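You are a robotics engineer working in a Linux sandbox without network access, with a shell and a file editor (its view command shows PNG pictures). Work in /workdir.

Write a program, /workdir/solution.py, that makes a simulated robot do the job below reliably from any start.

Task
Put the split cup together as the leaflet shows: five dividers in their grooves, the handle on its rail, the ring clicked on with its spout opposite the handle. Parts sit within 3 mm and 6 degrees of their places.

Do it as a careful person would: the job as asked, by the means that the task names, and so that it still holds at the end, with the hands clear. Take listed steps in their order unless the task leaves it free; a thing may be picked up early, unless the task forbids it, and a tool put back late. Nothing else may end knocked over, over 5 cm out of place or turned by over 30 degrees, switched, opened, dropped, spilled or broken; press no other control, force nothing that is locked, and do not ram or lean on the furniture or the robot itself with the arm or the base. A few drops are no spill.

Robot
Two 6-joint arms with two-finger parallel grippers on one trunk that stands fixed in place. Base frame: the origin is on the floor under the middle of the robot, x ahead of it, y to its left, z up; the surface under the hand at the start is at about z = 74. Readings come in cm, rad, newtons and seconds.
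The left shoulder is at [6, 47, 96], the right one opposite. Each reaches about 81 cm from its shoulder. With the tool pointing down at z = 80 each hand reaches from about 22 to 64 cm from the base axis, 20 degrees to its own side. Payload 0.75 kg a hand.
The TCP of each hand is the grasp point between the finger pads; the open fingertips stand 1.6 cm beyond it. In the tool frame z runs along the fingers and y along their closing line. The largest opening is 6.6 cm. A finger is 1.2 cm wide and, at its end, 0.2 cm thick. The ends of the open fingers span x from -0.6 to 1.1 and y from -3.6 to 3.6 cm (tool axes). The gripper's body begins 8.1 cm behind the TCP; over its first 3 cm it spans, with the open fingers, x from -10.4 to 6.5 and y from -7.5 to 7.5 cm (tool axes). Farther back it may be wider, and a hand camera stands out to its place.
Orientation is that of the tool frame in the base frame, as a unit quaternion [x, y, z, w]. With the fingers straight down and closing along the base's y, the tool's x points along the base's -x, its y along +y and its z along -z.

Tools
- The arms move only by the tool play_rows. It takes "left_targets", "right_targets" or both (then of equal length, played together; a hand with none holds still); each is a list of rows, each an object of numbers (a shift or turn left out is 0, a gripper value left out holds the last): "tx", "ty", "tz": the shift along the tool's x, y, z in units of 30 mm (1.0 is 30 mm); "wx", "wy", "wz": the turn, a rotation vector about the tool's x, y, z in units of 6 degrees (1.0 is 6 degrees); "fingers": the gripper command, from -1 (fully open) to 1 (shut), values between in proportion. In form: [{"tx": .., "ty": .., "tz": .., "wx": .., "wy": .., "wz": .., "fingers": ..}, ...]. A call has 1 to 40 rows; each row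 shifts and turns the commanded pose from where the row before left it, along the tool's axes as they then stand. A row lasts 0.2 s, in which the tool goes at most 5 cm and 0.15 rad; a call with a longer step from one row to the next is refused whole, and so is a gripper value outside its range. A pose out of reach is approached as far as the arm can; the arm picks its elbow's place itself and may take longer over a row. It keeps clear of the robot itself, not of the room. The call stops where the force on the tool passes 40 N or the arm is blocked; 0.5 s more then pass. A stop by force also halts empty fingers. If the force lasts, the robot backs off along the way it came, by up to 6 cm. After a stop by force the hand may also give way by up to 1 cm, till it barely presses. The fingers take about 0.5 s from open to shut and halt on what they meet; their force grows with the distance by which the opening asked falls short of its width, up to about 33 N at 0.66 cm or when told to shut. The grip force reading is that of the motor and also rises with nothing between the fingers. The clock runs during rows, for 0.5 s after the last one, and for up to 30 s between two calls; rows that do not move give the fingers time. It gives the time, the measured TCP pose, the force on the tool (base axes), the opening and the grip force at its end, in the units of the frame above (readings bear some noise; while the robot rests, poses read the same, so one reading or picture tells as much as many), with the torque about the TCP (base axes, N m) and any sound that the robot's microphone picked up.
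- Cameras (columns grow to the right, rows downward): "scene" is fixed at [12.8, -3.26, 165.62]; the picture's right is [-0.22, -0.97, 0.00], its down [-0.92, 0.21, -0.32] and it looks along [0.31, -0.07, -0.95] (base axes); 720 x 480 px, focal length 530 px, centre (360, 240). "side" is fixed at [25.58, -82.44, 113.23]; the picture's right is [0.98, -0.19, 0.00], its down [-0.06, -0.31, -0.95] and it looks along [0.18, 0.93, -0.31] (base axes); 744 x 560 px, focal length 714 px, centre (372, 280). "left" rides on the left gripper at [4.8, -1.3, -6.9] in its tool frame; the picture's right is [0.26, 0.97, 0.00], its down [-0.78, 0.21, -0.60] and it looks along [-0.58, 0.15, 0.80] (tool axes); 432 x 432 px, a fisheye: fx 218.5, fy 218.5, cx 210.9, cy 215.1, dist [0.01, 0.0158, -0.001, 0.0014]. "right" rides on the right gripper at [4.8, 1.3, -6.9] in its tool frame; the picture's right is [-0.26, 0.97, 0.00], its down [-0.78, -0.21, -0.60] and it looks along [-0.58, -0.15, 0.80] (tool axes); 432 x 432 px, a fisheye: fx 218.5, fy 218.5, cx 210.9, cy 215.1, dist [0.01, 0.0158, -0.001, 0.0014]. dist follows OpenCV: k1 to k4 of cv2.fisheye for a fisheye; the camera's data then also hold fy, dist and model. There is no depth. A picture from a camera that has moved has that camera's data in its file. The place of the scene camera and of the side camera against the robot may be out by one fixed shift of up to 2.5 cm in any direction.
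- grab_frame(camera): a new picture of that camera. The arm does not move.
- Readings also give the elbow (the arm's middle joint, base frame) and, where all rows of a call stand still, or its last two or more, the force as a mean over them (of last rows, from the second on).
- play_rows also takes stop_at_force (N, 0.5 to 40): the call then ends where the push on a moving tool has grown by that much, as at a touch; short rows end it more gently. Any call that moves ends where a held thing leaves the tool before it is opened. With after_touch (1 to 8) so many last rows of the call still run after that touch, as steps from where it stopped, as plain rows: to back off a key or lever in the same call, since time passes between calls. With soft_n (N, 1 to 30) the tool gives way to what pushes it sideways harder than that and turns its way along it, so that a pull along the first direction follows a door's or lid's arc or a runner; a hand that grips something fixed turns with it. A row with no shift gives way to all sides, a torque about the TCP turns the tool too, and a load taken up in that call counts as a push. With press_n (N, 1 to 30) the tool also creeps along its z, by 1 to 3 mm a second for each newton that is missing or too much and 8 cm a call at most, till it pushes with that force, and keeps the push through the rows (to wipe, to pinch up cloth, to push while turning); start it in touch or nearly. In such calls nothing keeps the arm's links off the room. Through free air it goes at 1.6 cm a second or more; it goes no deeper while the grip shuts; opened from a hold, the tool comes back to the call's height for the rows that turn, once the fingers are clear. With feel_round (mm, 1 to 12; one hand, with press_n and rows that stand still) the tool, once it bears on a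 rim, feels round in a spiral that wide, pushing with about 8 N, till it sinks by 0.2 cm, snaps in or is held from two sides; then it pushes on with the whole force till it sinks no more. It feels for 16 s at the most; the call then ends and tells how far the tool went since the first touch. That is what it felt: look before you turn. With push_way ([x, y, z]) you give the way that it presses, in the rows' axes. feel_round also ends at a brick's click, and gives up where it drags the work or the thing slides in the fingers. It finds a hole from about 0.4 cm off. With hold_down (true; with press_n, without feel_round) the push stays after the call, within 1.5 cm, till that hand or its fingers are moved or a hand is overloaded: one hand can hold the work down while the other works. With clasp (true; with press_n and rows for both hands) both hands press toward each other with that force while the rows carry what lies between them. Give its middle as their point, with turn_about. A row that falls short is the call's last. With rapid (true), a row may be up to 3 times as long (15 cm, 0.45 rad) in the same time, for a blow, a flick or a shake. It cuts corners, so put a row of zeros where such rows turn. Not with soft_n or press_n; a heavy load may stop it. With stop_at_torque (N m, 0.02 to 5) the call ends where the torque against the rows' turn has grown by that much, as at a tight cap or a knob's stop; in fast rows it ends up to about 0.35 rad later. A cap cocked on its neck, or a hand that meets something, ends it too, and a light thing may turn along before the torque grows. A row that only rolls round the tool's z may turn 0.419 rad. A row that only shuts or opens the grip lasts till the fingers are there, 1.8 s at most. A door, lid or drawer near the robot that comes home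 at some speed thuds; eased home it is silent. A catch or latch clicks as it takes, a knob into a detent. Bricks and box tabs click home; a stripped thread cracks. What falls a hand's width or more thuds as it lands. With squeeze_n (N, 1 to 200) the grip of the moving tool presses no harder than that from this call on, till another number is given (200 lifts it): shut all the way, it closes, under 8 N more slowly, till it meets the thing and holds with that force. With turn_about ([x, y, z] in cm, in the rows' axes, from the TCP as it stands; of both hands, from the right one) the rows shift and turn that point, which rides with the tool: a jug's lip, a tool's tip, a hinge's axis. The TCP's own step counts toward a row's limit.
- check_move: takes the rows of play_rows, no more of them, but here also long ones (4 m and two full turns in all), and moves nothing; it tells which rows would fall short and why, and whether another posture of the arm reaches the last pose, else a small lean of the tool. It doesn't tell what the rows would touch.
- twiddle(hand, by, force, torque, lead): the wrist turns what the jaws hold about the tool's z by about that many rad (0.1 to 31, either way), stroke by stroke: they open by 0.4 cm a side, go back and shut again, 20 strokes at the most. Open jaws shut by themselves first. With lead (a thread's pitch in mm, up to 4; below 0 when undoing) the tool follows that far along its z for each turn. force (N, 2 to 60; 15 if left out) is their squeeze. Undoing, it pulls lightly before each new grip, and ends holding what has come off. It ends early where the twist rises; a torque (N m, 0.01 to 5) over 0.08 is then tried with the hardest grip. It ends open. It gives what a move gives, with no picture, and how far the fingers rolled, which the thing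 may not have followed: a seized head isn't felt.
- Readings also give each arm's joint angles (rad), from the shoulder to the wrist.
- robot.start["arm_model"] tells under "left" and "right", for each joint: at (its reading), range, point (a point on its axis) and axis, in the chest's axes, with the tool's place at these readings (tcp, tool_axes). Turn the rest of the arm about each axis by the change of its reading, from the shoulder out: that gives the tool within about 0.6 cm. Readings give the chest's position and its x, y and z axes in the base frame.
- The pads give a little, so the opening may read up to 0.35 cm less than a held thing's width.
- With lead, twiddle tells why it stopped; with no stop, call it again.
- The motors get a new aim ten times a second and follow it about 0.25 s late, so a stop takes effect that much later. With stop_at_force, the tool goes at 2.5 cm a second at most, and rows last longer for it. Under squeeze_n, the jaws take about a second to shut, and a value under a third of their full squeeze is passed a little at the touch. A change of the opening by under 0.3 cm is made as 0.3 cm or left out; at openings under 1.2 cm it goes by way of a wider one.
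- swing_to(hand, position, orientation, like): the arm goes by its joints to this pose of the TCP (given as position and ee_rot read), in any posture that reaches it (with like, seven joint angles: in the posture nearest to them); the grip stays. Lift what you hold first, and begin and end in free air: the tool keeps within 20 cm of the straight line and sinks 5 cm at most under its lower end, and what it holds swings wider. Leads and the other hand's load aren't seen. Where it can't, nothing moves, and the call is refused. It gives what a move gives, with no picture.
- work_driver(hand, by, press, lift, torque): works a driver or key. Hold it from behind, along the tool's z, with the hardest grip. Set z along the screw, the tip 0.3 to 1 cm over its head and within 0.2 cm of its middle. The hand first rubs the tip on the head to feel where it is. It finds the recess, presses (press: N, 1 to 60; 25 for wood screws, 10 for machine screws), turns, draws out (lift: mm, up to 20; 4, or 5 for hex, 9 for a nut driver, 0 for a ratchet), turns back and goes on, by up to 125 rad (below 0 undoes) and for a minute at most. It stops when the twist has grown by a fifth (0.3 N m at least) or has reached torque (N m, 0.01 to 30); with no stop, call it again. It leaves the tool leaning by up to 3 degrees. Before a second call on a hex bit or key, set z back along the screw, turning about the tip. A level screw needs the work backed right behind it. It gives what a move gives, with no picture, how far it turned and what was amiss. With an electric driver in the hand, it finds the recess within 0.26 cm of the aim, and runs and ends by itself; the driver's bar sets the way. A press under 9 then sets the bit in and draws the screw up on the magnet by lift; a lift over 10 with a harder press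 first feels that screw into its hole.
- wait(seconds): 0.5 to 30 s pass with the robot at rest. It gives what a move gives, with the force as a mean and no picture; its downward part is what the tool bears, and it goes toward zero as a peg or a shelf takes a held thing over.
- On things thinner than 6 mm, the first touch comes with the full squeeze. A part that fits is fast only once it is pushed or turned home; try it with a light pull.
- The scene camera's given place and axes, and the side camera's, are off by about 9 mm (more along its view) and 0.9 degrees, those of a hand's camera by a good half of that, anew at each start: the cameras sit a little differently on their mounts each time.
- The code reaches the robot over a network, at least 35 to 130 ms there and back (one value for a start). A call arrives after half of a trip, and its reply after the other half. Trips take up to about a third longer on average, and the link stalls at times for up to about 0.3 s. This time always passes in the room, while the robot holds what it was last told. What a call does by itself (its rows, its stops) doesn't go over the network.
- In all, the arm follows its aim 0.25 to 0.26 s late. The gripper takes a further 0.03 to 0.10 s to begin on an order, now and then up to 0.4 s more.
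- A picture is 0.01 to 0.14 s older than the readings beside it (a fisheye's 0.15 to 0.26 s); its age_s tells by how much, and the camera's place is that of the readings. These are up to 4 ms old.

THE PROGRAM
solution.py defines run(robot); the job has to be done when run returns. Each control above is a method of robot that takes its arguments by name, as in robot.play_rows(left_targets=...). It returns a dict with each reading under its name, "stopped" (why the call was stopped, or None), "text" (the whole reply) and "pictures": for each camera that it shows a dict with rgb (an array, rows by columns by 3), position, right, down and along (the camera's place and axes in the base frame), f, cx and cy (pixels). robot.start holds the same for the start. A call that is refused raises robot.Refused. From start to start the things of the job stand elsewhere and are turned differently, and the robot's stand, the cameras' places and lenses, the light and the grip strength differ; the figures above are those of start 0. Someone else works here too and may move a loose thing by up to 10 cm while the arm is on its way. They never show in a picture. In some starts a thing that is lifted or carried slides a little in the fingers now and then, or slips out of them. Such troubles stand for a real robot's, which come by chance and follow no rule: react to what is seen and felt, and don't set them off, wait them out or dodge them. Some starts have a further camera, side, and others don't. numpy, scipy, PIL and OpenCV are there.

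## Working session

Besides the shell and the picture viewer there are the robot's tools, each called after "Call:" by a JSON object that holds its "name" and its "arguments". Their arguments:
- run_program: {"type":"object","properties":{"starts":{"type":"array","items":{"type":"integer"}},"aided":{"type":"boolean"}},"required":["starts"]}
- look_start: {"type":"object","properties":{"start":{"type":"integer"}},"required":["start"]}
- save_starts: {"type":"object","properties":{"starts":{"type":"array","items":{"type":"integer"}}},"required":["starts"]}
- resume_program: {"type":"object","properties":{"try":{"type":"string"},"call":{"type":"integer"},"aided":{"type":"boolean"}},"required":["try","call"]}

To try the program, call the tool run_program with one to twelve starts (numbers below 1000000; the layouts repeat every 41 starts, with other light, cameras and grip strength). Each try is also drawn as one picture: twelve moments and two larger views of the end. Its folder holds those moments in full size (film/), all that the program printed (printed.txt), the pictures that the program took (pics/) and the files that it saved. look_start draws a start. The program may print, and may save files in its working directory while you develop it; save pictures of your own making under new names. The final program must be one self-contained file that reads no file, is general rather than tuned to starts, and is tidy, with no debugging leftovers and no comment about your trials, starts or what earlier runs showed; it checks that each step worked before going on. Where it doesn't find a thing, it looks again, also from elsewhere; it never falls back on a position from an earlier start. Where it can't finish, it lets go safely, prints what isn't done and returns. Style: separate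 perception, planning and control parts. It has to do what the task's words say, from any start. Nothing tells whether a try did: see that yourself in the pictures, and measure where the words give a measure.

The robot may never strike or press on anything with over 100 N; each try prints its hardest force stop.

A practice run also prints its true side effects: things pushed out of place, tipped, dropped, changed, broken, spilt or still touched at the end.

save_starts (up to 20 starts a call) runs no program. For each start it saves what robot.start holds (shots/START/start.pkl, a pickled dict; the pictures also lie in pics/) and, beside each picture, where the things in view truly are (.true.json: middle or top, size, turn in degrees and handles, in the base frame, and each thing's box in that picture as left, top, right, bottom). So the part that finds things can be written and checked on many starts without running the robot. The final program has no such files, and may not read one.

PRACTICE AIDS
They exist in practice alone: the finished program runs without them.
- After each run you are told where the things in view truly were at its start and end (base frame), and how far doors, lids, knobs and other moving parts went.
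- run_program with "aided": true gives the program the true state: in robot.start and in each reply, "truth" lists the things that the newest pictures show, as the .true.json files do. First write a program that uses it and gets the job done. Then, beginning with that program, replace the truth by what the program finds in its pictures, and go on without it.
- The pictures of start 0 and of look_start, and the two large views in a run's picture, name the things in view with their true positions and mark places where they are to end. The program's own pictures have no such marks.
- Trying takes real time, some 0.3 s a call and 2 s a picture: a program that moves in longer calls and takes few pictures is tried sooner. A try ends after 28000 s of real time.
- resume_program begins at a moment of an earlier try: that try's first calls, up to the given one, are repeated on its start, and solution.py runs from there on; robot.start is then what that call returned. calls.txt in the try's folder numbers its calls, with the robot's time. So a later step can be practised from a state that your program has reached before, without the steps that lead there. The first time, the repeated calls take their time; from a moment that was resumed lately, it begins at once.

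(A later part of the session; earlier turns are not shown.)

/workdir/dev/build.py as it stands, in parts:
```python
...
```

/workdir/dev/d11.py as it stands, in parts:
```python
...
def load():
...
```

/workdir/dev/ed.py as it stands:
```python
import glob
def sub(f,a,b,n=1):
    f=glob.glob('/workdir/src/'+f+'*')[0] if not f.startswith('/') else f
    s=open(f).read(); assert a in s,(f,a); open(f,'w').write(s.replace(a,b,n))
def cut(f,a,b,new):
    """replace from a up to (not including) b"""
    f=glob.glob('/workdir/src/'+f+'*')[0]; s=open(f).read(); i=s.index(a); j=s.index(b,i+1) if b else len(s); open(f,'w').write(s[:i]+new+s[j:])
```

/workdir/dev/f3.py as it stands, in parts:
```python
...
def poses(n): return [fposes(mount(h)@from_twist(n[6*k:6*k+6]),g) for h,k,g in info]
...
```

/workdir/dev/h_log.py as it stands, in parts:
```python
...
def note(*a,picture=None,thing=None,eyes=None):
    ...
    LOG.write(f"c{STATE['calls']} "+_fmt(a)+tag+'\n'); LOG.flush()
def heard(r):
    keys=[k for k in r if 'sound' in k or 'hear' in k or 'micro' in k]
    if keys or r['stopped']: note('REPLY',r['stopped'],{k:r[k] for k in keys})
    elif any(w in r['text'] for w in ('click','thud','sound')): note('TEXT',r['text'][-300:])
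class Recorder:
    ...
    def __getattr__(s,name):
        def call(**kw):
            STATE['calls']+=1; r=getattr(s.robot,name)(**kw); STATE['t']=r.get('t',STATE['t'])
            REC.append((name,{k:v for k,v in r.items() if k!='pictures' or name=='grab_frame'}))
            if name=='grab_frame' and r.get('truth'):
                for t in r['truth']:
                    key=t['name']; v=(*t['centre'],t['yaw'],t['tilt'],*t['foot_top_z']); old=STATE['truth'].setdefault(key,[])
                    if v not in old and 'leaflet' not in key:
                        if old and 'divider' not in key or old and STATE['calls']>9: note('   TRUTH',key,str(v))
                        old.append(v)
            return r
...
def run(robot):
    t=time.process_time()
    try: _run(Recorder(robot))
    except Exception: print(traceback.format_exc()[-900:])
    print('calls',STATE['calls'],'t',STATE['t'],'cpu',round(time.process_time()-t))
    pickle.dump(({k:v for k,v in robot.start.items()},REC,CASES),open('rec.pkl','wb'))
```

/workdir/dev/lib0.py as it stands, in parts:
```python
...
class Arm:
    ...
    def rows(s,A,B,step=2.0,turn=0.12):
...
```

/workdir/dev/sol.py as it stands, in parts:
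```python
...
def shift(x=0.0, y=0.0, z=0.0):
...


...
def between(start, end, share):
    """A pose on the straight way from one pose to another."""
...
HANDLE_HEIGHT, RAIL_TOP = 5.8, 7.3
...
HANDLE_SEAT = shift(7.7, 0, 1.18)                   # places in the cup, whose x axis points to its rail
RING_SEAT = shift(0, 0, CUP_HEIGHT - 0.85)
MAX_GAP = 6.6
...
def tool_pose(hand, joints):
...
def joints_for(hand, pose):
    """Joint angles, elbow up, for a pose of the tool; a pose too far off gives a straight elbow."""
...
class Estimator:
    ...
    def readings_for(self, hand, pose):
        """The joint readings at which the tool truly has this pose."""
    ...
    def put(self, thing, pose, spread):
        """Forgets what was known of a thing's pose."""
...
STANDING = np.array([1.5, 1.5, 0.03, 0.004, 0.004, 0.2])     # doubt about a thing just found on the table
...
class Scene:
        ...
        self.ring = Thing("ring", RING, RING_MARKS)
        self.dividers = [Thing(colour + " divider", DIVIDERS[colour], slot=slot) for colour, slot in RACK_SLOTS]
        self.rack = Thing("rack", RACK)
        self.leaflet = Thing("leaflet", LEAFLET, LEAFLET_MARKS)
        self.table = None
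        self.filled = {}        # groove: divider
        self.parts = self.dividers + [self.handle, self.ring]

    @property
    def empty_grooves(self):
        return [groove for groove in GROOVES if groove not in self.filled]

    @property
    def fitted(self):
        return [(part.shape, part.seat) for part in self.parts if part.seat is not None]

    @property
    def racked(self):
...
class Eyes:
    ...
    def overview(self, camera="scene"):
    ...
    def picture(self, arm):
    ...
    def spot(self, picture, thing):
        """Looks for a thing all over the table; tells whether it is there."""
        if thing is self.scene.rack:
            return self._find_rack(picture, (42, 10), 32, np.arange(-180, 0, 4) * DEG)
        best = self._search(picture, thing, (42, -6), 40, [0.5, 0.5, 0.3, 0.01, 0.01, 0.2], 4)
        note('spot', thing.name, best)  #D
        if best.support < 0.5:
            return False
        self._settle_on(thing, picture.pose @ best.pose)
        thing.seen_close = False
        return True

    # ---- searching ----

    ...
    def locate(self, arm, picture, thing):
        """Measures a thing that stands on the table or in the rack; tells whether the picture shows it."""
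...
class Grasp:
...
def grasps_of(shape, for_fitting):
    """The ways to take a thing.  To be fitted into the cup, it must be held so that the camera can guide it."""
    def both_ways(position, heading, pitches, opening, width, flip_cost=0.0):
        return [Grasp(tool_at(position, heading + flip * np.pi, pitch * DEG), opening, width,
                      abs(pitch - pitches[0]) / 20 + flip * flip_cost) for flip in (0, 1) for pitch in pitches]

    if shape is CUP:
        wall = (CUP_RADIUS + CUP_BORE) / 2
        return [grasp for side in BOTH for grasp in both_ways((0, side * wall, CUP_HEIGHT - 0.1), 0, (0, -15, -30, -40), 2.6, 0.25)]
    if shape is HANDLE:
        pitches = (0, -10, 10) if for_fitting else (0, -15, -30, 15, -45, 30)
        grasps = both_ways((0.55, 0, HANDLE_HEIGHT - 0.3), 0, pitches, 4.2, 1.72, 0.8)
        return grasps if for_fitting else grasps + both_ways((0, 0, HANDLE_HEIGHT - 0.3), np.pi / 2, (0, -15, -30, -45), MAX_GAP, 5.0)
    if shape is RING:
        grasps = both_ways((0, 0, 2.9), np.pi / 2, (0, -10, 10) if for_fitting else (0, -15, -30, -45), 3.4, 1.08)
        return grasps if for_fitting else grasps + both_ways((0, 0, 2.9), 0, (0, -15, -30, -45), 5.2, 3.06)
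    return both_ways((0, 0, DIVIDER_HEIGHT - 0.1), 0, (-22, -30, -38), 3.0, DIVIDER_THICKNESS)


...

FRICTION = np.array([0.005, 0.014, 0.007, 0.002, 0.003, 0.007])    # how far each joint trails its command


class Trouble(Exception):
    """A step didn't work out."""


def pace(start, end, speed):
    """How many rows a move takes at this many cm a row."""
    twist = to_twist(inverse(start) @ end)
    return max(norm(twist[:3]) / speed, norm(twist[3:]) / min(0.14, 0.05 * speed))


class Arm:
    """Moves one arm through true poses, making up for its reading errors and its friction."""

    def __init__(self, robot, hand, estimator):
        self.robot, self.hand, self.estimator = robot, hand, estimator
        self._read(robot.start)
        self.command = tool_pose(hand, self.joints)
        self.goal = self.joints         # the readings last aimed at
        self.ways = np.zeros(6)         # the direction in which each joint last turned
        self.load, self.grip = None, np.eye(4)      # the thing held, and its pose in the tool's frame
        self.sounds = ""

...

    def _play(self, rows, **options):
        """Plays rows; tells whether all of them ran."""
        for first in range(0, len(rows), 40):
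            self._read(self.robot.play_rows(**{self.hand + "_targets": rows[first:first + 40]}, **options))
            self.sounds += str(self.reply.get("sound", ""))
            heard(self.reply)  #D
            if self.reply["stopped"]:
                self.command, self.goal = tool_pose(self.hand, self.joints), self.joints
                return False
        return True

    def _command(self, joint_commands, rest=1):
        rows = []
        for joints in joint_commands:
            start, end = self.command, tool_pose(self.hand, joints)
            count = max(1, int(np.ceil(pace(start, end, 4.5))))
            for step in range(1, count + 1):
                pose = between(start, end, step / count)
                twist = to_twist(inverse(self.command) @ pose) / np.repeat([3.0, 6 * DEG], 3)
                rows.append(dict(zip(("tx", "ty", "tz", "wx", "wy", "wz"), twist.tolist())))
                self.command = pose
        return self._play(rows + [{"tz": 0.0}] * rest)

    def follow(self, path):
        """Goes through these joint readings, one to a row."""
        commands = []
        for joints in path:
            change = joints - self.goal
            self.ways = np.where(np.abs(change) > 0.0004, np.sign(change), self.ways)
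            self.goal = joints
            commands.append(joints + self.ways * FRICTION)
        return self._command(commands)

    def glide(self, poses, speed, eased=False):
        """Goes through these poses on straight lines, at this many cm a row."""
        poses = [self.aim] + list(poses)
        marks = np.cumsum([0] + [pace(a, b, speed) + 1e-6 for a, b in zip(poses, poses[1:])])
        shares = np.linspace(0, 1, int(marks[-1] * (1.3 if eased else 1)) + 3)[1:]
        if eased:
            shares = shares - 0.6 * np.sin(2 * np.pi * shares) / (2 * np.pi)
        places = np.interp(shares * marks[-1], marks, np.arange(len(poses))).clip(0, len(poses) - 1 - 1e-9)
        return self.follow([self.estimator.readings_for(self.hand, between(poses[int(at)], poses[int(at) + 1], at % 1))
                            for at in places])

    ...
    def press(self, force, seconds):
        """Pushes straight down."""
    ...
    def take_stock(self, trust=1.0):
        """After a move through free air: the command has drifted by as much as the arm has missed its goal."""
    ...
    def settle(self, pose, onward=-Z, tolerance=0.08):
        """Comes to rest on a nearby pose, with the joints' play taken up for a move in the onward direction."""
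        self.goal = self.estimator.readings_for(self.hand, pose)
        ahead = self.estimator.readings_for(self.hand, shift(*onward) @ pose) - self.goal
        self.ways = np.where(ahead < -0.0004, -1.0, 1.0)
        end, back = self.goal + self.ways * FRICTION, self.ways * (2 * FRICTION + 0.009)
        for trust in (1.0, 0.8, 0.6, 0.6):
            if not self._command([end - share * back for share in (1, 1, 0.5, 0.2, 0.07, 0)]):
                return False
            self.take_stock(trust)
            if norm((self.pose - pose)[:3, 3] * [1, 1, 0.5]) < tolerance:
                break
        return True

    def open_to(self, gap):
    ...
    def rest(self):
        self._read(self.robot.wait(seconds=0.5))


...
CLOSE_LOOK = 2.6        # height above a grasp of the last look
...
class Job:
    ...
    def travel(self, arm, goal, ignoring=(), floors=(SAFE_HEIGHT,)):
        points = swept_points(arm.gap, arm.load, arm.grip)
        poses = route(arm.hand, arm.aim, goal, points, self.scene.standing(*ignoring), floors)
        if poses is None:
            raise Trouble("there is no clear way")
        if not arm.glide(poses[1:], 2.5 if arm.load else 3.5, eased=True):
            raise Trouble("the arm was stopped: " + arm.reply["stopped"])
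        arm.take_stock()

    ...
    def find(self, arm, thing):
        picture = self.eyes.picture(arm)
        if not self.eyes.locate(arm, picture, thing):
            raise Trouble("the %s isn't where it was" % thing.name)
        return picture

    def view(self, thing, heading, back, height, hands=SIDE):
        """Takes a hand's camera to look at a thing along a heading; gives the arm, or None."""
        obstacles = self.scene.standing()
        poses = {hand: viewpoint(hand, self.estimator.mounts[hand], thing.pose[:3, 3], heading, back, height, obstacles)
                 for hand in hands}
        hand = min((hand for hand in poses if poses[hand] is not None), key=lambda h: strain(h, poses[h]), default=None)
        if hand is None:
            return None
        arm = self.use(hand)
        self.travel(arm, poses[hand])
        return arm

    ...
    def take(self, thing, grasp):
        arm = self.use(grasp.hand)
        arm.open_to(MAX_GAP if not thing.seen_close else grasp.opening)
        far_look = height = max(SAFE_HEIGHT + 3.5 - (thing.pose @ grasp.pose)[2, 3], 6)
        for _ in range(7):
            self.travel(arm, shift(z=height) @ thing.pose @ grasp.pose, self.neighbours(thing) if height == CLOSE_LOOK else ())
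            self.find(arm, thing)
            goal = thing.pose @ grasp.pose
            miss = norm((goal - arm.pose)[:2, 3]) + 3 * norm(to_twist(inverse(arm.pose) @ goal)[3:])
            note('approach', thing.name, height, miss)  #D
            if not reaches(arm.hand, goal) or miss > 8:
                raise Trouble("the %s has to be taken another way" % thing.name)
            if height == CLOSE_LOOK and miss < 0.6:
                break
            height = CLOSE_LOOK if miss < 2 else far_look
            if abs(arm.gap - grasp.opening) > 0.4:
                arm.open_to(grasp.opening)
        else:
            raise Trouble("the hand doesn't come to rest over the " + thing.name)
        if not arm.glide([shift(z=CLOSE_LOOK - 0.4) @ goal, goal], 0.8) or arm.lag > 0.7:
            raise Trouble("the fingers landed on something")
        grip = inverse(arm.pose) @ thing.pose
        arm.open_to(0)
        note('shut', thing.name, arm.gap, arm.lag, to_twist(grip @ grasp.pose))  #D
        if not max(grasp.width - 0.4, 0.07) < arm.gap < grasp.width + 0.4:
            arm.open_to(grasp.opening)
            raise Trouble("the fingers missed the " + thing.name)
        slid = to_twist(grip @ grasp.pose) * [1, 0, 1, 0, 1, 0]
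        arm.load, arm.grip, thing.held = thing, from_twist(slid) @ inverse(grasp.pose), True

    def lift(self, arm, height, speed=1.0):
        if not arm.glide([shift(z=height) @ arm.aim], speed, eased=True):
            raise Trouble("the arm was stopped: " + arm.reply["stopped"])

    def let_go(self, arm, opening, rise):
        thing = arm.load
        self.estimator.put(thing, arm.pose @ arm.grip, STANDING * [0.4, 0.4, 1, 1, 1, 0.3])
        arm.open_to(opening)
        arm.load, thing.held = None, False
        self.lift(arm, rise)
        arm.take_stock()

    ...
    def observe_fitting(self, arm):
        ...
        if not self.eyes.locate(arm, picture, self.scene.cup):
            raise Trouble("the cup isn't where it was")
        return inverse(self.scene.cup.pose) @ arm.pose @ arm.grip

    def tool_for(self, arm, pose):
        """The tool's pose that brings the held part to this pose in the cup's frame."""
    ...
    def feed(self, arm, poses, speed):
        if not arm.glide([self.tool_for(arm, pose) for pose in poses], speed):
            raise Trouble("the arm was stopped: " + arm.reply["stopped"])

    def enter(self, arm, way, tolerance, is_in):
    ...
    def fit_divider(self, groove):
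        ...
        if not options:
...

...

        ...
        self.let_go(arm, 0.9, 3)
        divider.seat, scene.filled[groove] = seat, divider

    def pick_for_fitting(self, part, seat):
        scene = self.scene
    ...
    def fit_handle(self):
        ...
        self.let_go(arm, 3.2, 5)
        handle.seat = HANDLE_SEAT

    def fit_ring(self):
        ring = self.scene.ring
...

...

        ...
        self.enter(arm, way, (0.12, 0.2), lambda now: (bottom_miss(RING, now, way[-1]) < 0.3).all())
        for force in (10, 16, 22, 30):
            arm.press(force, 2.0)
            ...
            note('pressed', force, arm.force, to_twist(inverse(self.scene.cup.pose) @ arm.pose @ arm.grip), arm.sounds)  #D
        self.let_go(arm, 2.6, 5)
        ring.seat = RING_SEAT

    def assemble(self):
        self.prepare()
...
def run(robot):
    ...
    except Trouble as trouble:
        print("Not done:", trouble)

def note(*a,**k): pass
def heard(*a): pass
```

```bash
cd /workdir/dev; cp -r ../src /workdir/dev/src_v1; python3 - <<'E'
from ed import *
cut('50','class Trouble','def pace','''class Trouble(Exception):
    """A step didn't work out."""


class Lost(Trouble):
    """A thing isn't where it was thought to be."""

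    def __init__(self, thing, how="isn't where it was"):
        super().__init__("the %s %s" % (thing.name, how))
        self.thing = thing


''')
cut('50','        self.sounds = ""','    @property\n    def pose','''        self.sounds = []

    def _read(self, reply):
        self.joints = np.delete(reply[self.hand + "_joint angles"], 2)
        self.gap = reply[self.hand + "_finger_gap"]
        self.force = np.array(reply[self.hand + "_ft_force"])

''')
cut('50','    def _play','    def _command','''    def _play(self, rows, **options):
        for first in range(0, len(rows), 40):
            reply = self.robot.play_rows(**{self.hand + "_targets": rows[first:first + 40]}, **options)
            self._read(reply)
            self.sounds.append(str(reply.get("heard")))
            heard(reply, self)  #D
            if reply["stopped"]:
                self.command, self.goal = tool_pose(self.hand, self.joints), self.joints
            self._check_load()
            if reply["stopped"]:
                raise Trouble("the %s arm was stopped: %s" % (self.hand, reply["stopped"]))

    def _check_load(self):
        if self.load and self.gap < EMPTY_GAP:
            raise Lost(self.unload(), "slipped out of the fingers")

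    def unload(self):
        thing, self.load = self.load, None
        thing.held = False
        self.estimator.put(thing, self.pose @ self.grip, STANDING * [0.4, 0.4, 1, 1, 1, 0.3])
        return thing

''')
sub('50','        return self._play(rows + [{"tz": 0.0}] * rest)','        self._play(rows + [{"tz": 0.0}])')
sub('50','def _command(self, joint_commands, rest=1)','def _command(self, joint_commands)')
sub('50','        return self._command(commands)','        self._command(commands)')
sub('50','''        return self.follow([self.estimator.readings_for(self.hand, between(poses[int(at)], poses[int(at) + 1], at % 1))
                            for at in places])''','''        self.follow([self.estimator.readings_for(self.hand, between(poses[int(at)], poses[int(at) + 1], at % 1))
                     for at in places])''')
sub('50','''            if not self._command([end - share * back for share in (1, 1, 0.5, 0.2, 0.07, 0)]):
                return False
''','''            self._command([end - share * back for share in (1, 1, 0.5, 0.2, 0.07, 0)])
''')
sub('50','''                break
        return True
''','''                break

    def descend(self, poses, speed):
        """Goes down through these poses, and on by as much as friction has held it back; tells whether it got there."""
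        self.glide(poses, speed)
        for _ in range(2):
            if self.lag > 0.4:
                note('held back', self.lag, self.force)  #D
                self.take_stock(min(1, 1 / self.lag))
                self.glide(poses[-1:], speed)
        return self.lag < 0.7
''')
sub('50','''        self._read(self.robot.wait(seconds=0.5))''','''        self._read(self.robot.wait(seconds=0.5))
        self._check_load()''')
sub('50','''how far each joint trails its command
''','''how far each joint trails its command
EMPTY_GAP = 0.06        # shut fingers that read less hold nothing
''')
sub('40','''        pitches = (0, -10, 10) if for_fitting else (0, -15, -30, 15, -45, 30)
        grasps = both_ways((0.55, 0, HANDLE_HEIGHT - 0.3), 0, pitches, 4.2, 1.72, 0.8)
        return grasps if for_fitting else grasps + both_ways((0, 0, HANDLE_HEIGHT - 0.3), np.pi / 2, (0, -15, -30, -45), MAX_GAP, 5.0)''',
'''        if for_fitting:
            return both_ways((0.55, 0, HANDLE_HEIGHT - 0.3), 0, (0, -10, 10), 4.2, 1.72)[:3]
        return both_ways((0.55, 0, HANDLE_HEIGHT - 0.3), 0, (0, -15, -30, 15, -45, 30), 4.2, 1.72) \\
            + both_ways((0, 0, HANDLE_HEIGHT - 0.3), np.pi / 2, (0, -15, -30, -45), MAX_GAP, 5.0)''')
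sub('40',', opening, width, flip_cost=0.0)',', opening, width)')
sub('40',' / 20 + flip * flip_cost)',' / 20)')

sub('60','''        if not arm.glide(poses[1:], 2.5 if arm.load else 3.5, eased=True):
            raise Trouble("the arm was stopped: " + arm.reply["stopped"])
''','''        arm.glide(poses[1:], 2.5 if arm.load else 3.5, eased=True)
''')
sub('60','''            raise Trouble("the %s isn't where it was" % thing.name)''','''            raise Lost(thing)''')
sub('60','''for hand in hands}
''','''for hand in hands if not self.arms[hand].load}
''')
sub('60','''            self.find(arm, thing)
            goal =''','''            if height == CLOSE_LOOK:
                arm.settle(arm.aim, tolerance=0.25)
            self.find(arm, thing)
            goal =''')
sub('60','''        if not arm.glide([shift(z=CLOSE_LOOK - 0.4) @ goal, goal], 0.8) or arm.lag > 0.7:''','''        if not arm.descend([shift(z=CLOSE_LOOK - 0.4) @ goal, goal], 0.8):''')
sub('60','0.07) < arm.gap','EMPTY_GAP) < arm.gap')
sub('60','''        if not arm.glide([shift(z=height) @ arm.aim], speed, eased=True):
            raise Trouble("the arm was stopped: " + arm.reply["stopped"])
''','''        arm.glide([shift(z=height) @ arm.aim], speed, eased=True)
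''')
sub('60','''        thing = arm.load
        self.estimator.put(thing, arm.pose @ arm.grip, STANDING * [0.4, 0.4, 1, 1, 1, 0.3])
        arm.open_to(opening)
        arm.load, thing.held = None, False
''','''        arm.unload()
        arm.open_to(opening)
''')
sub('60','''            raise Trouble("the cup isn't where it was")''','''            raise Lost(self.scene.cup)''')
sub('60','''        if not arm.glide([self.tool_for(arm, pose) for pose in poses], speed):
            raise Trouble("the arm was stopped: " + arm.reply["stopped"])
''','''        arm.glide([self.tool_for(arm, pose) for pose in poses], speed)
''')
cut('60','        for force in (10, 16, 22, 30)','        self.let_go(arm, 2.6, 5)','''        arm.sounds.clear()
        for force in (26, 30, 30):
            arm.press(force, 2.4)
            note('pressed', force, arm.force, arm.sounds)  #D
            if "snap" in "".join(arm.sounds):
                break
''')
sub('60','''        divider.seat, scene.filled[groove] = seat, divider
''','''        divider.seat, scene.filled[groove] = seat, divider
        self.find(arm, scene.cup)
''')
sub('60','''        handle.seat = HANDLE_SEAT
''','''        handle.seat = HANDLE_SEAT
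        self.find(arm, self.scene.cup)
''')
sub('60','''        ring.seat = RING_SEAT
''','''        ring.seat = RING_SEAT
        self.eyes.locate(arm, self.eyes.picture(arm), self.scene.cup)  #D
''')
sub('60','''        print("Not done:", trouble)''','''        print("Not done:", trouble)
        note('TROUBLE', trouble)  #D
        for arm in job.arms.values(): job.eyes.picture(arm)  #D
        job.eyes.overview()  #D''')
sub('/workdir/dev/h_log.py','''def heard(r):
''','''def heard(r,arm):
    MOVES.append((STATE['calls'],arm.hand,arm.goal,arm.ways,joints_for(arm.hand,arm.command),arm.joints,arm.gap,arm.load and arm.load.name))
''')
sub('/workdir/dev/h_log.py','REC=[];','REC=[]; MOVES=[];')
sub('/workdir/dev/h_log.py',"note('REPLY',r['stopped'],{k:r[k] for k in keys})","note('REPLY',r['stopped'],{k:r[k] for k in keys},arm.gap)")
sub('/workdir/dev/h_log.py',"REC.append((name,{k:v for k,v in r.items() if k!='pictures' or name=='grab_frame'}))","REC.append((name,dict({k:v for k,v in r.items() if k!='pictures' or name=='grab_frame'},kw=kw)))")
sub('/workdir/dev/h_log.py',"open('rec.pkl','wb'))","open('rec.pkl','wb')); pickle.dump(MOVES,open('moves.pkl','wb'))")
E
python3 build.py h_log.py; python3 -c "import sol"; du -sh ../runs; df -h /workdir | tail -1
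```

```text
738M	../runs
/dev/vda        252G  2.4G   79G   3% /
```

Call:
{"name": "run_program", "arguments": {"starts": [0,2,3,4,5,6,7,8,9,10,11,12], "aided": true}}

```text
start 0: the program ran to its end; ended at 469 s after 289 calls; force stops 0; side effects: split ring is still touched; picture: runs/018_start0/film.png
truly, at the start (base frame, cm): split cup middle [35.2, -11.7, 78.2], turned -19.0 degrees; blue divider middle [38.4, 7.7, 78.5], turned -112.0 degrees; yellow divider middle [46.3, 4.4, 78.5], turned -112.0 degrees; yellow divider middle [30.8, 10.8, 78.5], turned -112.0 degrees; red divider middle [34.5, 9.3, 78.5], turned -112.0 degrees; red divider middle [42.3, 6.1, 78.5], turned -112.0 degrees; cup handle middle [47.2, -7.8, 76.9], turned 14.0 degrees; spout ring middle [42.1, -28.7, 75.3], turned 179.0 degrees; divider rack middle [38.5, 7.7, 75.1], turned -112.0 degrees; split cup leaflet middle [70.7, -7.2, 87.3], turned -70.0 degrees
truly, at the end (base frame, cm): split cup middle [28.4, -2.5, 78.2], turned -70.0 degrees; blue divider middle [28.2, -1.8, 78.4], turned -70.0 degrees; yellow divider middle [26.7, -2.5, 78.4], turned -70.0 degrees; yellow divider middle [29.9, -1.3, 78.4], turned -70.0 degrees; red divider middle [31.3, -0.8, 78.4], turned -70.0 degrees; red divider middle [25.2, -3.0, 78.4], turned -70.0 degrees; cup handle middle [30.7, -9.2, 78.1], turned -74.0 degrees; spout ring middle [28.2, -0.8, 83.8], turned -71.0 degrees; divider rack middle [38.2, 7.8, 75.1], turned -112.0 degrees; red painting middle [32.6, 55.0, 74.8], turned -96.0 degrees; purple painting middle [45.6, 55.0, 74.8], turned -82.0 degrees; split cup leaflet middle [70.7, -7.2, 87.3], turned -70.0 degrees
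Not done: the cup isn't where it was
calls 289 t 468.6 cpu 36

start 2: the program ran to its end; ended at 413 s after 246 calls; force stops 0; side effects: none; picture: runs/018_start2/film.png
truly, at the start (base frame, cm): split cup middle [50.2, 5.1, 78.2], turned 23.0 degrees; blue divider middle [52.4, 20.3, 78.5], turned -92.0 degrees; yellow divider middle [61.0, 20.0, 78.5], turned -92.0 degrees; yellow divider middle [44.2, 20.7, 78.5], turned -92.0 degrees; red divider middle [48.2, 20.5, 78.5], turned -92.0 degrees; red divider middle [56.6, 20.2, 78.5], turned -92.0 degrees; cup handle middle [38.1, -1.6, 76.9], turned 159.0 degrees; spout ring middle [44.6, -15.7, 75.3], turned -67.0 degrees; divider rack middle [52.5, 20.3, 75.1], turned -92.0 degrees; red painting middle [37.6, 60.0, 74.8], turned -96.0 degrees; purple painting middle [50.6, 60.0, 74.8], turned -82.0 degrees
truly, at the end (base frame, cm): split cup middle [42.0, 8.1, 78.2], turned 161.0 degrees; blue divider middle [42.7, 7.9, 78.4], turned -19.0 degrees; yellow divider middle [43.2, 9.5, 78.4], turned -19.0 degrees; yellow divider middle [42.1, 6.3, 78.4], turned -19.0 degrees; red divider middle [43.6, 11.0, 78.4], turned -19.0 degrees; red divider middle [41.6, 4.8, 78.4], turned -19.0 degrees; cup handle middle [35.3, 10.4, 78.1], turned 161.0 degrees; spout ring middle [44.6, -15.7, 75.3], turned -67.0 degrees; red painting middle [37.6, 60.0, 74.8], turned -96.0 degrees; purple painting middle [50.6, 60.0, 74.8], turned -82.0 degrees; divider rack middle [51.7, 20.5, 75.1], turned -92.0 degrees
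Not done: the ring is out of reach
calls 246 t 413.4 cpu 37

start 3: the program ran to its end; ended at 183 s after 108 calls; force stops 0; side effects: none; picture: runs/018_start3/film.png
truly, at the start (base frame, cm): split cup middle [38.9, 3.4, 78.2], turned 37.0 degrees; blue divider middle [30.5, 24.9, 78.5], turned -63.0 degrees; yellow divider middle [38.2, 28.7, 78.5], turned -63.0 degrees; yellow divider middle [23.2, 21.2, 78.5], turned -63.0 degrees; red divider middle [26.7, 23.0, 78.5], turned -63.0 degrees; red divider middle [34.2, 26.8, 78.5], turned -63.0 degrees; cup handle middle [51.3, 15.4, 76.9], turned 139.0 degrees; spout ring middle [37.6, -14.8, 75.3], turned 163.0 degrees; purple painting middle [40.6, 60.0, 74.8], turned -82.0 degrees; divider rack middle [30.6, 24.9, 75.1], turned -63.0 degrees; red painting middle [27.6, 60.0, 74.8], turned -96.0 degrees; split cup leaflet middle [67.9, 3.5, 87.3], turned -86.0 degrees
truly, at the end (base frame, cm): split cup middle [26.6, -1.5, 78.2], turned -76.0 degrees; blue divider middle [26.4, -0.8, 78.4], turned -76.0 degrees; yellow divider middle [28.1, -0.4, 78.4], turned -76.0 degrees; yellow divider middle [23.2, 21.2, 78.5], turned -63.0 degrees; red divider middle [26.8, 23.0, 78.5], turned -63.0 degrees; red divider middle [34.4, 26.9, 78.5], turned -63.0 degrees; cup handle middle [51.3, 15.4, 76.9], turned 139.0 degrees; spout ring middle [37.6, -14.8, 75.3], turned 163.0 degrees; divider rack middle [30.6, 24.9, 75.1], turned -63.0 degrees; hub disc middle [45.6, -68.5, 74.7], turned -90.0 degrees; spindle knob middle [52.6, -62.5, 74.9], turned -90.0 degrees; split cup leaflet middle [67.9, 3.5, 87.3], turned -86.0 degrees
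Not done: no yellow divider is in reach
calls 108 t 183.0 cpu 16

start 4: the program ran to its end; ended at 204 s after 117 calls; force stops 0; side effects: none; picture: runs/018_start4/film.png
truly, at the start (base frame, cm): split cup middle [39.2, 2.1, 78.2], turned -121.0 degrees; blue divider middle [29.3, 23.5, 78.5], turned -123.0 degrees; yellow divider middle [36.4, 18.7, 78.5], turned -123.0 degrees; yellow divider middle [22.4, 27.9, 78.5], turned -123.0 degrees; red divider middle [25.7, 25.8, 78.5], turned -123.0 degrees; red divider middle [32.8, 21.1, 78.5], turned -123.0 degrees; cup handle middle [26.7, -9.7, 76.9], turned -109.0 degrees; spout ring middle [30.7, -26.6, 75.3], turned 149.0 degrees; divider rack middle [29.3, 23.4, 75.1], turned -123.0 degrees; split cup leaflet middle [62.8, 0.9, 87.3], turned -97.0 degrees; purple painting middle [40.6, 60.0, 74.8], turned -82.0 degrees; orange squeeze bottle middle [78.1, 37.0, 81.9], turned -90.0 degrees; red painting middle [27.6, 60.0, 74.8], turned -96.0 degrees; teal squeeze bottle middle [76.6, 44.5, 81.9], turned -90.0 degrees
truly, at the end (base frame, cm): split cup middle [30.5, 0.8, 78.2], turned -55.0 degrees; blue divider middle [30.2, 1.3, 78.4], turned -55.0 degrees; yellow divider middle [31.5, 2.3, 78.4], turned -56.0 degrees; yellow divider middle [22.4, 28.0, 78.5], turned -123.0 degrees; red divider middle [25.7, 25.8, 78.5], turned -123.0 degrees; red divider middle [32.7, 21.2, 78.5], turned -123.0 degrees; cup handle middle [26.7, -9.7, 76.9], turned -109.0 degrees; spout ring middle [30.7, -26.6, 75.3], turned 149.0 degrees; divider rack middle [29.3, 23.4, 75.1], turned -123.0 degrees; hub disc middle [45.6, -68.5, 74.7], turned -90.0 degrees; red painting middle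 [27.6, 60.0, 74.8], turned -96.0 degrees; spindle knob middle [52.6, -62.5, 74.9], turned -90.0 degrees; purple painting middle [40.6, 60.0, 74.8], turned -82.0 degrees
Not done: the yellow divider isn't where it was
calls 117 t 203.4 cpu 16

start 5: the program ran to its end; ended at 497 s after 305 calls; force stops 0; side effects: none; picture: runs/018_start5/film.png
truly, at the start (base frame, cm): split cup middle [30.9, -0.3, 78.2], turned -120.0 degrees; blue divider middle [38.6, 26.1, 78.5], turned -102.0 degrees; yellow divider middle [47.1, 24.3, 78.5], turned -102.0 degrees; yellow divider middle [30.6, 27.9, 78.5], turned -102.0 degrees; red divider middle [34.5, 27.0, 78.5], turned -102.0 degrees; red divider middle [42.7, 25.2, 78.5], turned -102.0 degrees; cup handle middle [46.3, 1.8, 76.9], turned -110.0 degrees; spout ring middle [31.1, -21.7, 75.3], turned -14.0 degrees; divider rack middle [38.7, 26.1, 75.1], turned -102.0 degrees; split cup leaflet middle [70.5, 5.2, 87.3], turned -70.0 degrees
truly, at the end (base frame, cm): split cup middle [29.6, -3.8, 78.2], turned -70.0 degrees; blue divider middle [29.4, -3.1, 78.4], turned -70.0 degrees; yellow divider middle [31.0, -2.5, 78.4], turned -70.0 degrees; yellow divider middle [27.8, -3.7, 78.4], turned -70.0 degrees; red divider middle [26.2, -4.3, 78.4], turned -70.0 degrees; red divider middle [32.4, -2.0, 78.4], turned -70.0 degrees; cup handle middle [32.0, -10.4, 78.1], turned -70.0 degrees; spout ring middle [29.1, -2.3, 83.1], turned -71.0 degrees; red painting middle [32.6, 65.0, 74.8], turned -96.0 degrees; purple painting middle [45.6, 65.0, 74.8], turned -82.0 degrees; hub disc middle [50.6, -63.5, 74.7], turned -90.0 degrees; spindle knob middle [57.6, -57.5, 74.9],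 turned -90.0 degrees; divider rack middle [38.2, 26.3, 75.1], turned -102.0 degrees
calls 305 t 496.7 cpu 42

start 6: the program ran to its end; ended at 357 s after 217 calls; force stops 0; side effects: none; picture: runs/018_start6/film.png
truly, at the start (base frame, cm): split cup middle [46.7, -10.8, 78.2], turned 69.0 degrees; blue divider middle [38.7, 12.6, 78.5], turned -72.0 degrees; yellow divider middle [46.9, 15.3, 78.5], turned -72.0 degrees; yellow divider middle [30.9, 10.1, 78.5], turned -72.0 degrees; red divider middle [34.7, 11.3, 78.5], turned -72.0 degrees; red divider middle [42.7, 13.9, 78.5], turned -72.0 degrees; cup handle middle [29.7, -15.2, 76.9], turned 46.0 degrees; spout ring middle [40.2, -33.3, 75.3], turned 145.0 degrees; divider rack middle [38.8, 12.6, 75.1], turned -72.0 degrees; split cup leaflet middle [71.0, -20.9, 87.3], turned -83.0 degrees
truly, at the end (base frame, cm): split cup middle [38.3, -6.5, 78.2], turned -54.0 degrees; blue divider middle [37.9, -6.0, 78.4], turned -54.0 degrees; yellow divider middle [36.5, -7.0, 78.4], turned -54.0 degrees; yellow divider middle [39.2, -4.9, 78.4], turned -54.0 degrees; red divider middle [40.5, -4.1, 78.4], turned -54.0 degrees; red divider middle [35.2, -7.9, 78.4], turned -54.0 degrees; cup handle middle [29.7, -15.2, 76.9], turned 46.0 degrees; spout ring middle [40.2, -33.3, 75.3], turned 145.0 degrees; red painting middle [32.6, 50.0, 74.8], turned -96.0 degrees; purple painting middle [45.6, 50.0, 74.8], turned -82.0 degrees; divider rack middle [38.5, 12.6, 75.1], turned -71.0 degrees; split cup leaflet middle [71.0, -20.9, 87.3], turned -83.0 degrees
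Not done: the handle isn't where it was
calls 217 t 357.0 cpu 30

start 7: the program ran to its end; ended at 205 s after 128 calls; force stops 0; side effects: split medium2 is still touched; picture: runs/018_start7/film.png
truly, at the start (base frame, cm): split cup middle [47.7, -5.2, 78.2], turned 154.0 degrees; blue divider middle [43.8, 18.6, 78.5], turned -106.0 degrees; yellow divider middle [52.1, 16.2, 78.5], turned -106.0 degrees; yellow divider middle [36.0, 20.9, 78.5], turned -106.0 degrees; red divider middle [39.8, 19.8, 78.5], turned -106.0 degrees; red divider middle [47.9, 17.4, 78.5], turned -106.0 degrees; cup handle middle [28.7, -18.6, 76.9], turned -177.0 degrees; spout ring middle [41.1, -22.9, 75.3], turned -161.0 degrees; divider rack middle [43.9, 18.6, 75.1], turned -106.0 degrees; split cup leaflet middle [69.7, 1.1, 87.3], turned -99.0 degrees
truly, at the end (base frame, cm): split cup middle [29.9, -8.3, 78.2], turned -49.0 degrees; blue divider middle [29.4, -7.8, 78.4], turned -49.0 degrees; yellow divider middle [30.8, -6.7, 78.4], turned -49.0 degrees; yellow divider middle [20.9, -4.2, 76.8], turned 0.0 degrees; red divider middle [23.7, 6.6, 78.5], turned -75.0 degrees; red divider middle [39.2, 0.5, 74.1], turned 13.0 degrees; cup handle middle [28.7, -18.6, 76.9], turned -177.0 degrees; spout ring middle [41.1, -22.9, 75.3], turned -161.0 degrees; divider rack middle [28.5, 5.4, 75.1], turned -75.0 degrees; red painting middle [32.6, 55.0, 74.8], turned -96.0 degrees; split cup leaflet middle [69.7, 1.1, 87.3], turned -99.0 degrees; hub disc middle [50.6, -73.5, 74.7], turned -90.0 degrees; spindle knob middle [57.6, -67.5, 74.9], turned -90.0 degrees
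Not done: the yellow divider isn't where it was
calls 128 t 205.2 cpu 20

start 8: the program ran to its end; ended at 503 s after 302 calls; force stops 0; side effects: split ring is still touched; picture: runs/018_start8/film.png
truly, at the start (base frame, cm): split cup middle [35.5, -0.7, 78.2], turned -170.0 degrees; blue divider middle [41.4, 13.1, 78.5], turned -82.0 degrees; yellow divider middle [49.9, 14.3, 78.5], turned -82.0 degrees; yellow divider middle [33.3, 11.9, 78.5], turned -82.0 degrees; red divider middle [37.3, 12.5, 78.5], turned -82.0 degrees; red divider middle [45.6, 13.7, 78.5], turned -82.0 degrees; cup handle middle [60.2, -27.0, 76.9], turned -88.0 degrees; spout ring middle [48.7, -17.1, 75.3], turned -126.0 degrees; divider rack middle [41.5, 13.1, 75.1], turned -82.0 degrees
truly, at the end (base frame, cm): split cup middle [36.2, -4.6, 78.2], turned -58.0 degrees; blue divider middle [35.8, -4.0, 78.4], turned -58.0 degrees; yellow divider middle [34.3, -4.9, 78.4], turned -58.0 degrees; yellow divider middle [37.2, -3.1, 78.4], turned -58.0 degrees; red divider middle [38.6, -2.3, 78.4], turned -58.0 degrees; red divider middle [33.1, -5.9, 78.4], turned -58.0 degrees; cup handle middle [40.0, -10.6, 78.1], turned -58.0 degrees; spout ring middle [35.5, -3.0, 83.9], turned -58.0 degrees; divider rack middle [40.5, 13.0, 75.1], turned -81.0 degrees; red painting middle [37.6, 50.0, 74.8], turned -96.0 degrees; purple painting middle [50.6, 50.0, 74.8], turned -82.0 degrees; split cup leaflet middle [78.5, -9.4, 87.3], turned -88.0 degrees
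Not done: the cup isn't where it was
calls 302 t 503.0 cpu 41

start 9: the program ran to its end; ended at 273 s after 172 calls; force stops 0; side effects: split narrow1 is still touched; picture: runs/018_start9/film.png
truly, at the start (base frame, cm): split cup middle [42.2, -9.1, 78.2], turned 43.0 degrees; blue divider middle [35.8, 7.2, 78.5], turned -75.0 degrees; yellow divider middle [44.1, 9.4, 78.5], turned -75.0 degrees; yellow divider middle [27.9, 5.0, 78.5], turned -75.0 degrees; red divider middle [31.8, 6.1, 78.5], turned -75.0 degrees; red divider middle [39.9, 8.3, 78.5], turned -75.0 degrees; cup handle middle [28.8, -29.3, 76.9], turned -133.0 degrees; spout ring middle [41.0, -35.6, 75.3], turned -116.0 degrees; divider rack middle [35.9, 7.2, 75.1], turned -75.0 degrees; split cup leaflet middle [67.1, -1.1, 87.3], turned -93.0 degrees; red painting middle [32.6, 45.0, 74.8], turned -96.0 degrees; purple painting middle [45.6, 45.0, 74.8], turned -82.0 degrees
truly, at the end (base frame, cm): split cup middle [29.9, -10.3, 78.2], turned -71.0 degrees; blue divider middle [29.6, -9.7, 78.4], turned -71.0 degrees; yellow divider middle [28.1, -10.2, 78.4], turned -71.0 degrees; yellow divider middle [31.2, -9.1, 78.4], turned -71.0 degrees; red divider middle [31.3, 6.3, 88.8], turned -74.0 degrees; red divider middle [39.4, 8.2, 78.5], turned -74.0 degrees; cup handle middle [28.8, -29.3, 76.9], turned -133.0 degrees; spout ring middle [41.0, -35.6, 75.3], turned -116.0 degrees; divider rack middle [35.5, 7.1, 75.1], turned -74.0 degrees; split cup leaflet middle [67.1, -1.1, 87.3], turned -93.0 degrees; red painting middle [32.6, 45.0, 74.8], turned -96.0 degrees; hub disc middle [50.6, -83.5, 74.7], turned -90.0 degrees; purple painting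 middle [45.6, 45.0, 74.8], turned -82.0 degrees
Not done: there is no clear way
calls 172 t 272.6 cpu 24

start 10: the program ran to its end; ended at 341 s after 221 calls; force stops 0; side effects: none; picture: runs/018_start10/film.png
truly, at the start (base frame, cm): split cup middle [30.9, -9.9, 78.2], turned -133.0 degrees; blue divider middle [37.8, 11.0, 78.5], turned -109.0 degrees; yellow divider middle [46.0, 8.2, 78.5], turned -109.0 degrees; yellow divider middle [30.1, 13.7, 78.5], turned -109.0 degrees; red divider middle [33.9, 12.4, 78.5], turned -109.0 degrees; red divider middle [41.8, 9.7, 78.5], turned -109.0 degrees; cup handle middle [26.7, -26.8, 76.9], turned -44.0 degrees; spout ring middle [39.1, -26.9, 75.3], turned 73.0 degrees; divider rack middle [37.9, 11.0, 75.1], turned -109.0 degrees; split cup leaflet middle [64.0, -14.1, 87.3], turned -86.0 degrees; red painting middle [32.6, 45.0, 74.8], turned -96.0 degrees; purple painting middle [45.6, 45.0, 74.8], turned -82.0 degrees
truly, at the end (base frame, cm): split cup middle [32.7, -6.8, 78.2], turned -69.0 degrees; blue divider middle [32.5, -6.1, 78.4], turned -69.0 degrees; yellow divider middle [34.1, -5.5, 78.4], turned -69.0 degrees; yellow divider middle [30.9, -6.8, 78.4], turned -69.0 degrees; red divider middle [29.4, -7.4, 78.4], turned -69.0 degrees; red divider middle [35.6, -5.0, 78.4], turned -69.0 degrees; cup handle middle [26.7, -26.8, 76.9], turned -44.0 degrees; spout ring middle [39.1, -26.9, 75.3], turned 73.0 degrees; red painting middle [32.6, 45.0, 74.8], turned -96.0 degrees; purple painting middle [45.6, 45.0, 74.8], turned -82.0 degrees; split cup leaflet middle [64.0, -14.1, 87.3], turned -86.0 degrees; blue painting middle [32.6, 90.0, 74.8],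 turned -86.0 degrees
Not done: the handle isn't where it was
calls 221 t 341.3 cpu 28

start 11: the program ran to its end; ended at 391 s after 243 calls; force stops 0; side effects: none; picture: runs/018_start11/film.png
truly, at the start (base frame, cm): split cup middle [52.7, 5.8, 78.2], turned 110.0 degrees; blue divider middle [53.6, 26.9, 78.5], turned -98.0 degrees; yellow divider middle [62.1, 25.7, 78.5], turned -98.0 degrees; yellow divider middle [45.4, 27.9, 78.5], turned -98.0 degrees; red divider middle [49.4, 27.4, 78.5], turned -98.0 degrees; red divider middle [57.7, 26.3, 78.5], turned -98.0 degrees; cup handle middle [40.6, -10.1, 76.9], turned 20.0 degrees; spout ring middle [56.2, -17.4, 75.3], turned -127.0 degrees; divider rack middle [53.7, 26.8, 75.1], turned -98.0 degrees; red painting middle [42.6, 60.0, 74.8], turned -96.0 degrees; purple painting middle [55.6, 60.0, 74.8], turned -82.0 degrees
truly, at the end (base frame, cm): split cup middle [39.8, -1.0, 78.2], turned 104.0 degrees; blue divider middle [40.0, -1.7, 78.4], turned -76.0 degrees; yellow divider middle [41.6, -1.2, 78.4], turned -76.0 degrees; yellow divider middle [38.4, -2.1, 78.4], turned -76.0 degrees; red divider middle [43.1, -0.8, 78.4], turned -76.0 degrees; red divider middle [36.8, -2.5, 78.4], turned -76.0 degrees; cup handle middle [34.6, 11.6, 76.9], turned -28.0 degrees; spout ring middle [56.2, -17.4, 75.3], turned -127.0 degrees; divider rack middle [53.2, 26.9, 75.1], turned -97.0 degrees; red painting middle [42.6, 60.0, 74.8], turned -96.0 degrees; purple painting middle [55.6, 60.0, 74.8], turned -82.0 degrees
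Not done: there is no clear way
calls 243 t 391.0 cpu 29

start 12: the program ran to its end; ended at 465 s after 277 calls; force stops 0; side effects: none; picture: runs/018_start12/film.png
truly, at the start (base frame, cm): split cup middle [31.1, -8.3, 78.2], turned 175.0 degrees; blue divider middle [31.9, 20.0, 78.5], turned -74.0 degrees; yellow divider middle [40.2, 22.3, 78.5], turned -74.0 degrees; yellow divider middle [24.0, 17.7, 78.5], turned -74.0 degrees; red divider middle [27.8, 18.8, 78.5], turned -74.0 degrees; red divider middle [35.9, 21.1, 78.5], turned -74.0 degrees; cup handle middle [35.8, 2.9, 76.9], turned 137.0 degrees; spout ring middle [45.4, -8.9, 75.3], turned 89.0 degrees; divider rack middle [32.0, 20.0, 75.1], turned -74.0 degrees; split cup leaflet middle [68.5, -14.9, 87.3], turned -82.0 degrees; purple painting middle [40.6, 55.0, 74.8], turned -82.0 degrees; red painting middle [27.6, 55.0, 74.8], turned -96.0 degrees; orange squeeze bottle middle [78.1, 32.0, 81.9], turned -90.0 degrees; teal squeeze bottle middle [76.6, 39.5, 81.9], turned -90.0 degrees
truly, at the end (base frame, cm): split cup middle [28.4, -5.2, 78.2], turned -72.0 degrees; blue divider middle [28.1, -4.6, 78.4], turned -72.0 degrees; yellow divider middle [26.5, -5.1, 78.4], turned -72.0 degrees; yellow divider middle [29.7, -4.0, 78.4], turned -72.0 degrees; red divider middle [31.3, -3.5, 78.4], turned -72.0 degrees; red divider middle [25.0, -5.6, 78.4], turned -72.0 degrees; cup handle middle [30.6, -11.9, 78.1], turned -72.0 degrees; spout ring middle [27.9, -3.7, 83.1], turned -72.0 degrees; red painting middle [27.6, 55.0, 74.8], turned -96.0 degrees; purple painting middle [40.6, 55.0, 74.8], turned -82.0 degrees; hub disc middle [45.6, -73.5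, 74.7], turned -90.0 degrees; spindle knob middle [52.6, -67.5, 74.9], turned -90.0 degrees
calls 277 t 464.6 cpu 37
```

```bash
cd /workdir/runs; for s in 0 8; do echo == $s; tail -13 018_start$s/log.txt | grep -v 'TRUTH.*divider'; done; for s in 4 6 10; do echo == $s; tail -5 018_start$s/log.txt; done; echo == 7; tail -32 018_start7/log.txt; grep -h "REPLY\|held back" 018_*/log.txt
```

```text
== 0
c281    TRUTH spout ring (28.5, -1.0, 85.2, -71.0, 9, 82.9, 87.4)
c281 grip ring [sup 0.95 n 310] (0.13 0.02 2.68 yaw -89.7 lean 179.8) #91
c281 locate cup [sup 0.58 n 95] #92
c281 hover [0.11, 0.08] -0.02
c284    TRUTH split cup (28.4, -2.5, 78.2, -70.0, 0, 74.0, 82.5)
c284    TRUTH spout ring (28.2, -0.8, 83.8, -71.0, 0, 82.5, 85.2)
c284 grip ring [sup 0.91 n 296] (0.15 0.01 2.69 yaw -89.7 lean 179.3) #93
c284 locate cup [sup 0.35 n 12] #94
c284 TROUBLE the cup isn't where it was
== 8
c288 grip ring [sup 0.91 n 294] (-0.50 0.01 2.65 yaw -89.8 lean 169.7) #90
c288 locate cup [sup 0.57 n 118] #91
c294    TRUTH spout ring (35.8, -3.0, 85.1, -58.0, 9, 82.9, 87.3)
c294 grip ring [sup 0.88 n 287] (-0.50 0.01 2.66 yaw -89.7 lean 169.5) #92
c294 locate cup [sup 0.64 n 116] #93
c294 hover [0.09, 0.16] -0.21
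c297    TRUTH spout ring (35.5, -3.0, 83.9, -58.0, 1, 82.5, 85.4)
c297 grip ring [sup 0.94 n 305] (-0.50 0.00 2.64 yaw -89.8 lean 169.5) #94
c297 locate cup [sup 0.16 n 28] #95
c297 TROUBLE the cup isn't where it was
== 4
c108    TRUTH yellow divider (31.5, 2.3, 78.4, -56.0, 0, 74.5, 82.4)
c108 locate cup [sup 0.79 n 190] #31
c112 rack 0.90 (28.75 24.00 74.00 yaw -118.0 lean 0.0)
c112 locate yellow divider [sup 0.50 n 55] #32
c112 TROUBLE the yellow divider isn't where it was
== 6
c208    TRUTH red divider (40.5, -4.1, 78.4, -54.0, 0, 74.5, 82.4)
c208    TRUTH red divider (35.2, -7.9, 78.4, -54.0, 0, 74.5, 82.4)
c208 locate cup [sup 0.80 n 220] #65
c212 locate handle [sup 0.26 n 39] #66
c212 TROUBLE the handle isn't where it was
== 10
c212    TRUTH red divider (29.4, -7.4, 78.4, -69.0, 0, 74.5, 82.4)
c212    TRUTH red divider (35.6, -5.0, 78.4, -69.0, 0, 74.5, 82.4)
c212 locate cup [sup 0.80 n 202] #67
c216 locate handle [sup 0.41 n 62] #68
c216 TROUBLE the handle isn't where it was
== 7
c99    TRUTH blue divider (28.9, -7.4, 78.4, -49.0, 0, 74.5, 82.4)
c99    TRUTH yellow divider (30.7, -6.9, 90.5, -49.0, 8, 86.0, 95.0)
c99    TRUTH yellow divider (20.7, -4.2, 77.1, 0.0, 90, 74.0, 80.2)
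c99 grip yellow divider [sup 0.79 n 74] (3.18 0.02 6.79 yaw -180.0 lean 155.5) #29
c99 locate cup [sup 0.96 n 221] #30
c102    TRUTH yellow divider (30.7, -6.9, 88.6, -49.0, 9, 84.0, 93.2)
c102 grip yellow divider [sup 0.82 n 77] (3.17 0.01 6.76 yaw -179.9 lean 155.7) #31
c102 locate cup [sup 0.90 n 207] #32
c105    TRUTH yellow divider (30.5, -6.8, 87.7, -48.0, 9, 83.1, 92.3)
c105 grip yellow divider [sup 0.92 n 86] (3.15 0.01 6.71 yaw -179.9 lean 155.9) #33
c105 locate cup [sup 0.88 n 197] #34
c105 hover [0.03, 0.14] 0.06
c111    TRUTH yellow divider (30.5, -6.8, 87.7, -49.0, 10, 83.1, 92.3)
c111 grip yellow divider [sup 0.85 n 79] (3.16 0.01 6.69 yaw -179.9 lean 155.8) #35
c111 locate cup [sup 0.86 n 187] #36
c111 hover [0.04, 0.04] 0.03
c114    TRUTH split cup (29.8, -8.2, 78.2, -49.0, 0, 74.0, 82.5)
c114    TRUTH blue divider (29.3, -7.7, 78.4, -49.0, 0, 74.5, 82.4)
c114    TRUTH yellow divider (30.6, -6.7, 83.7, -49.0, 1, 79.6, 87.7)
c114    TRUTH yellow divider (20.8, -4.2, 76.9, 0.0, 90, 74.0, 79.8)
c114 grip yellow divider [sup 0.54 n 36] (3.16 0.00 6.69 yaw -179.8 lean 155.8) #37
c114 locate cup [sup 0.82 n 183] #38
c114 entered 0.04 <-0.14 -0.01 0.02 | 0.3 0.1 -0.1> [0.14, 0.02]
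c115 down 0.27 [0.1, -1.6, 2.5]
c119    TRUTH split cup (29.9, -8.3, 78.2, -49.0, 0, 74.0, 82.5)
c119    TRUTH blue divider (29.4, -7.8, 78.4, -49.0, 0, 74.5, 82.4)
c119    TRUTH yellow divider (30.8, -6.7, 78.4, -49.0, 0, 74.5, 82.4)
c119    TRUTH yellow divider (20.9, -4.2, 76.8, 0.0, 90, 74.0, 79.7)
c119 locate cup [sup 0.78 n 177] #39
c123 rack 0.42 (35.25 9.75 74.00 yaw -84.0 lean 0.0)
c123 locate yellow divider [sup 0.08 n 9] #40
c123 TROUBLE the yellow divider isn't where it was
c164 held back 0.53 [-0.6, 0.2, 1.8]
c272 REPLY None {'heard': 'snap'} 1.09
c215 held back 0.43 [1.0, -1.6, 2.0]
c300 REPLY None {'heard': 'snap'} 1.09
c234 held back 0.69 [0.7, 1.4, 1.5]
```

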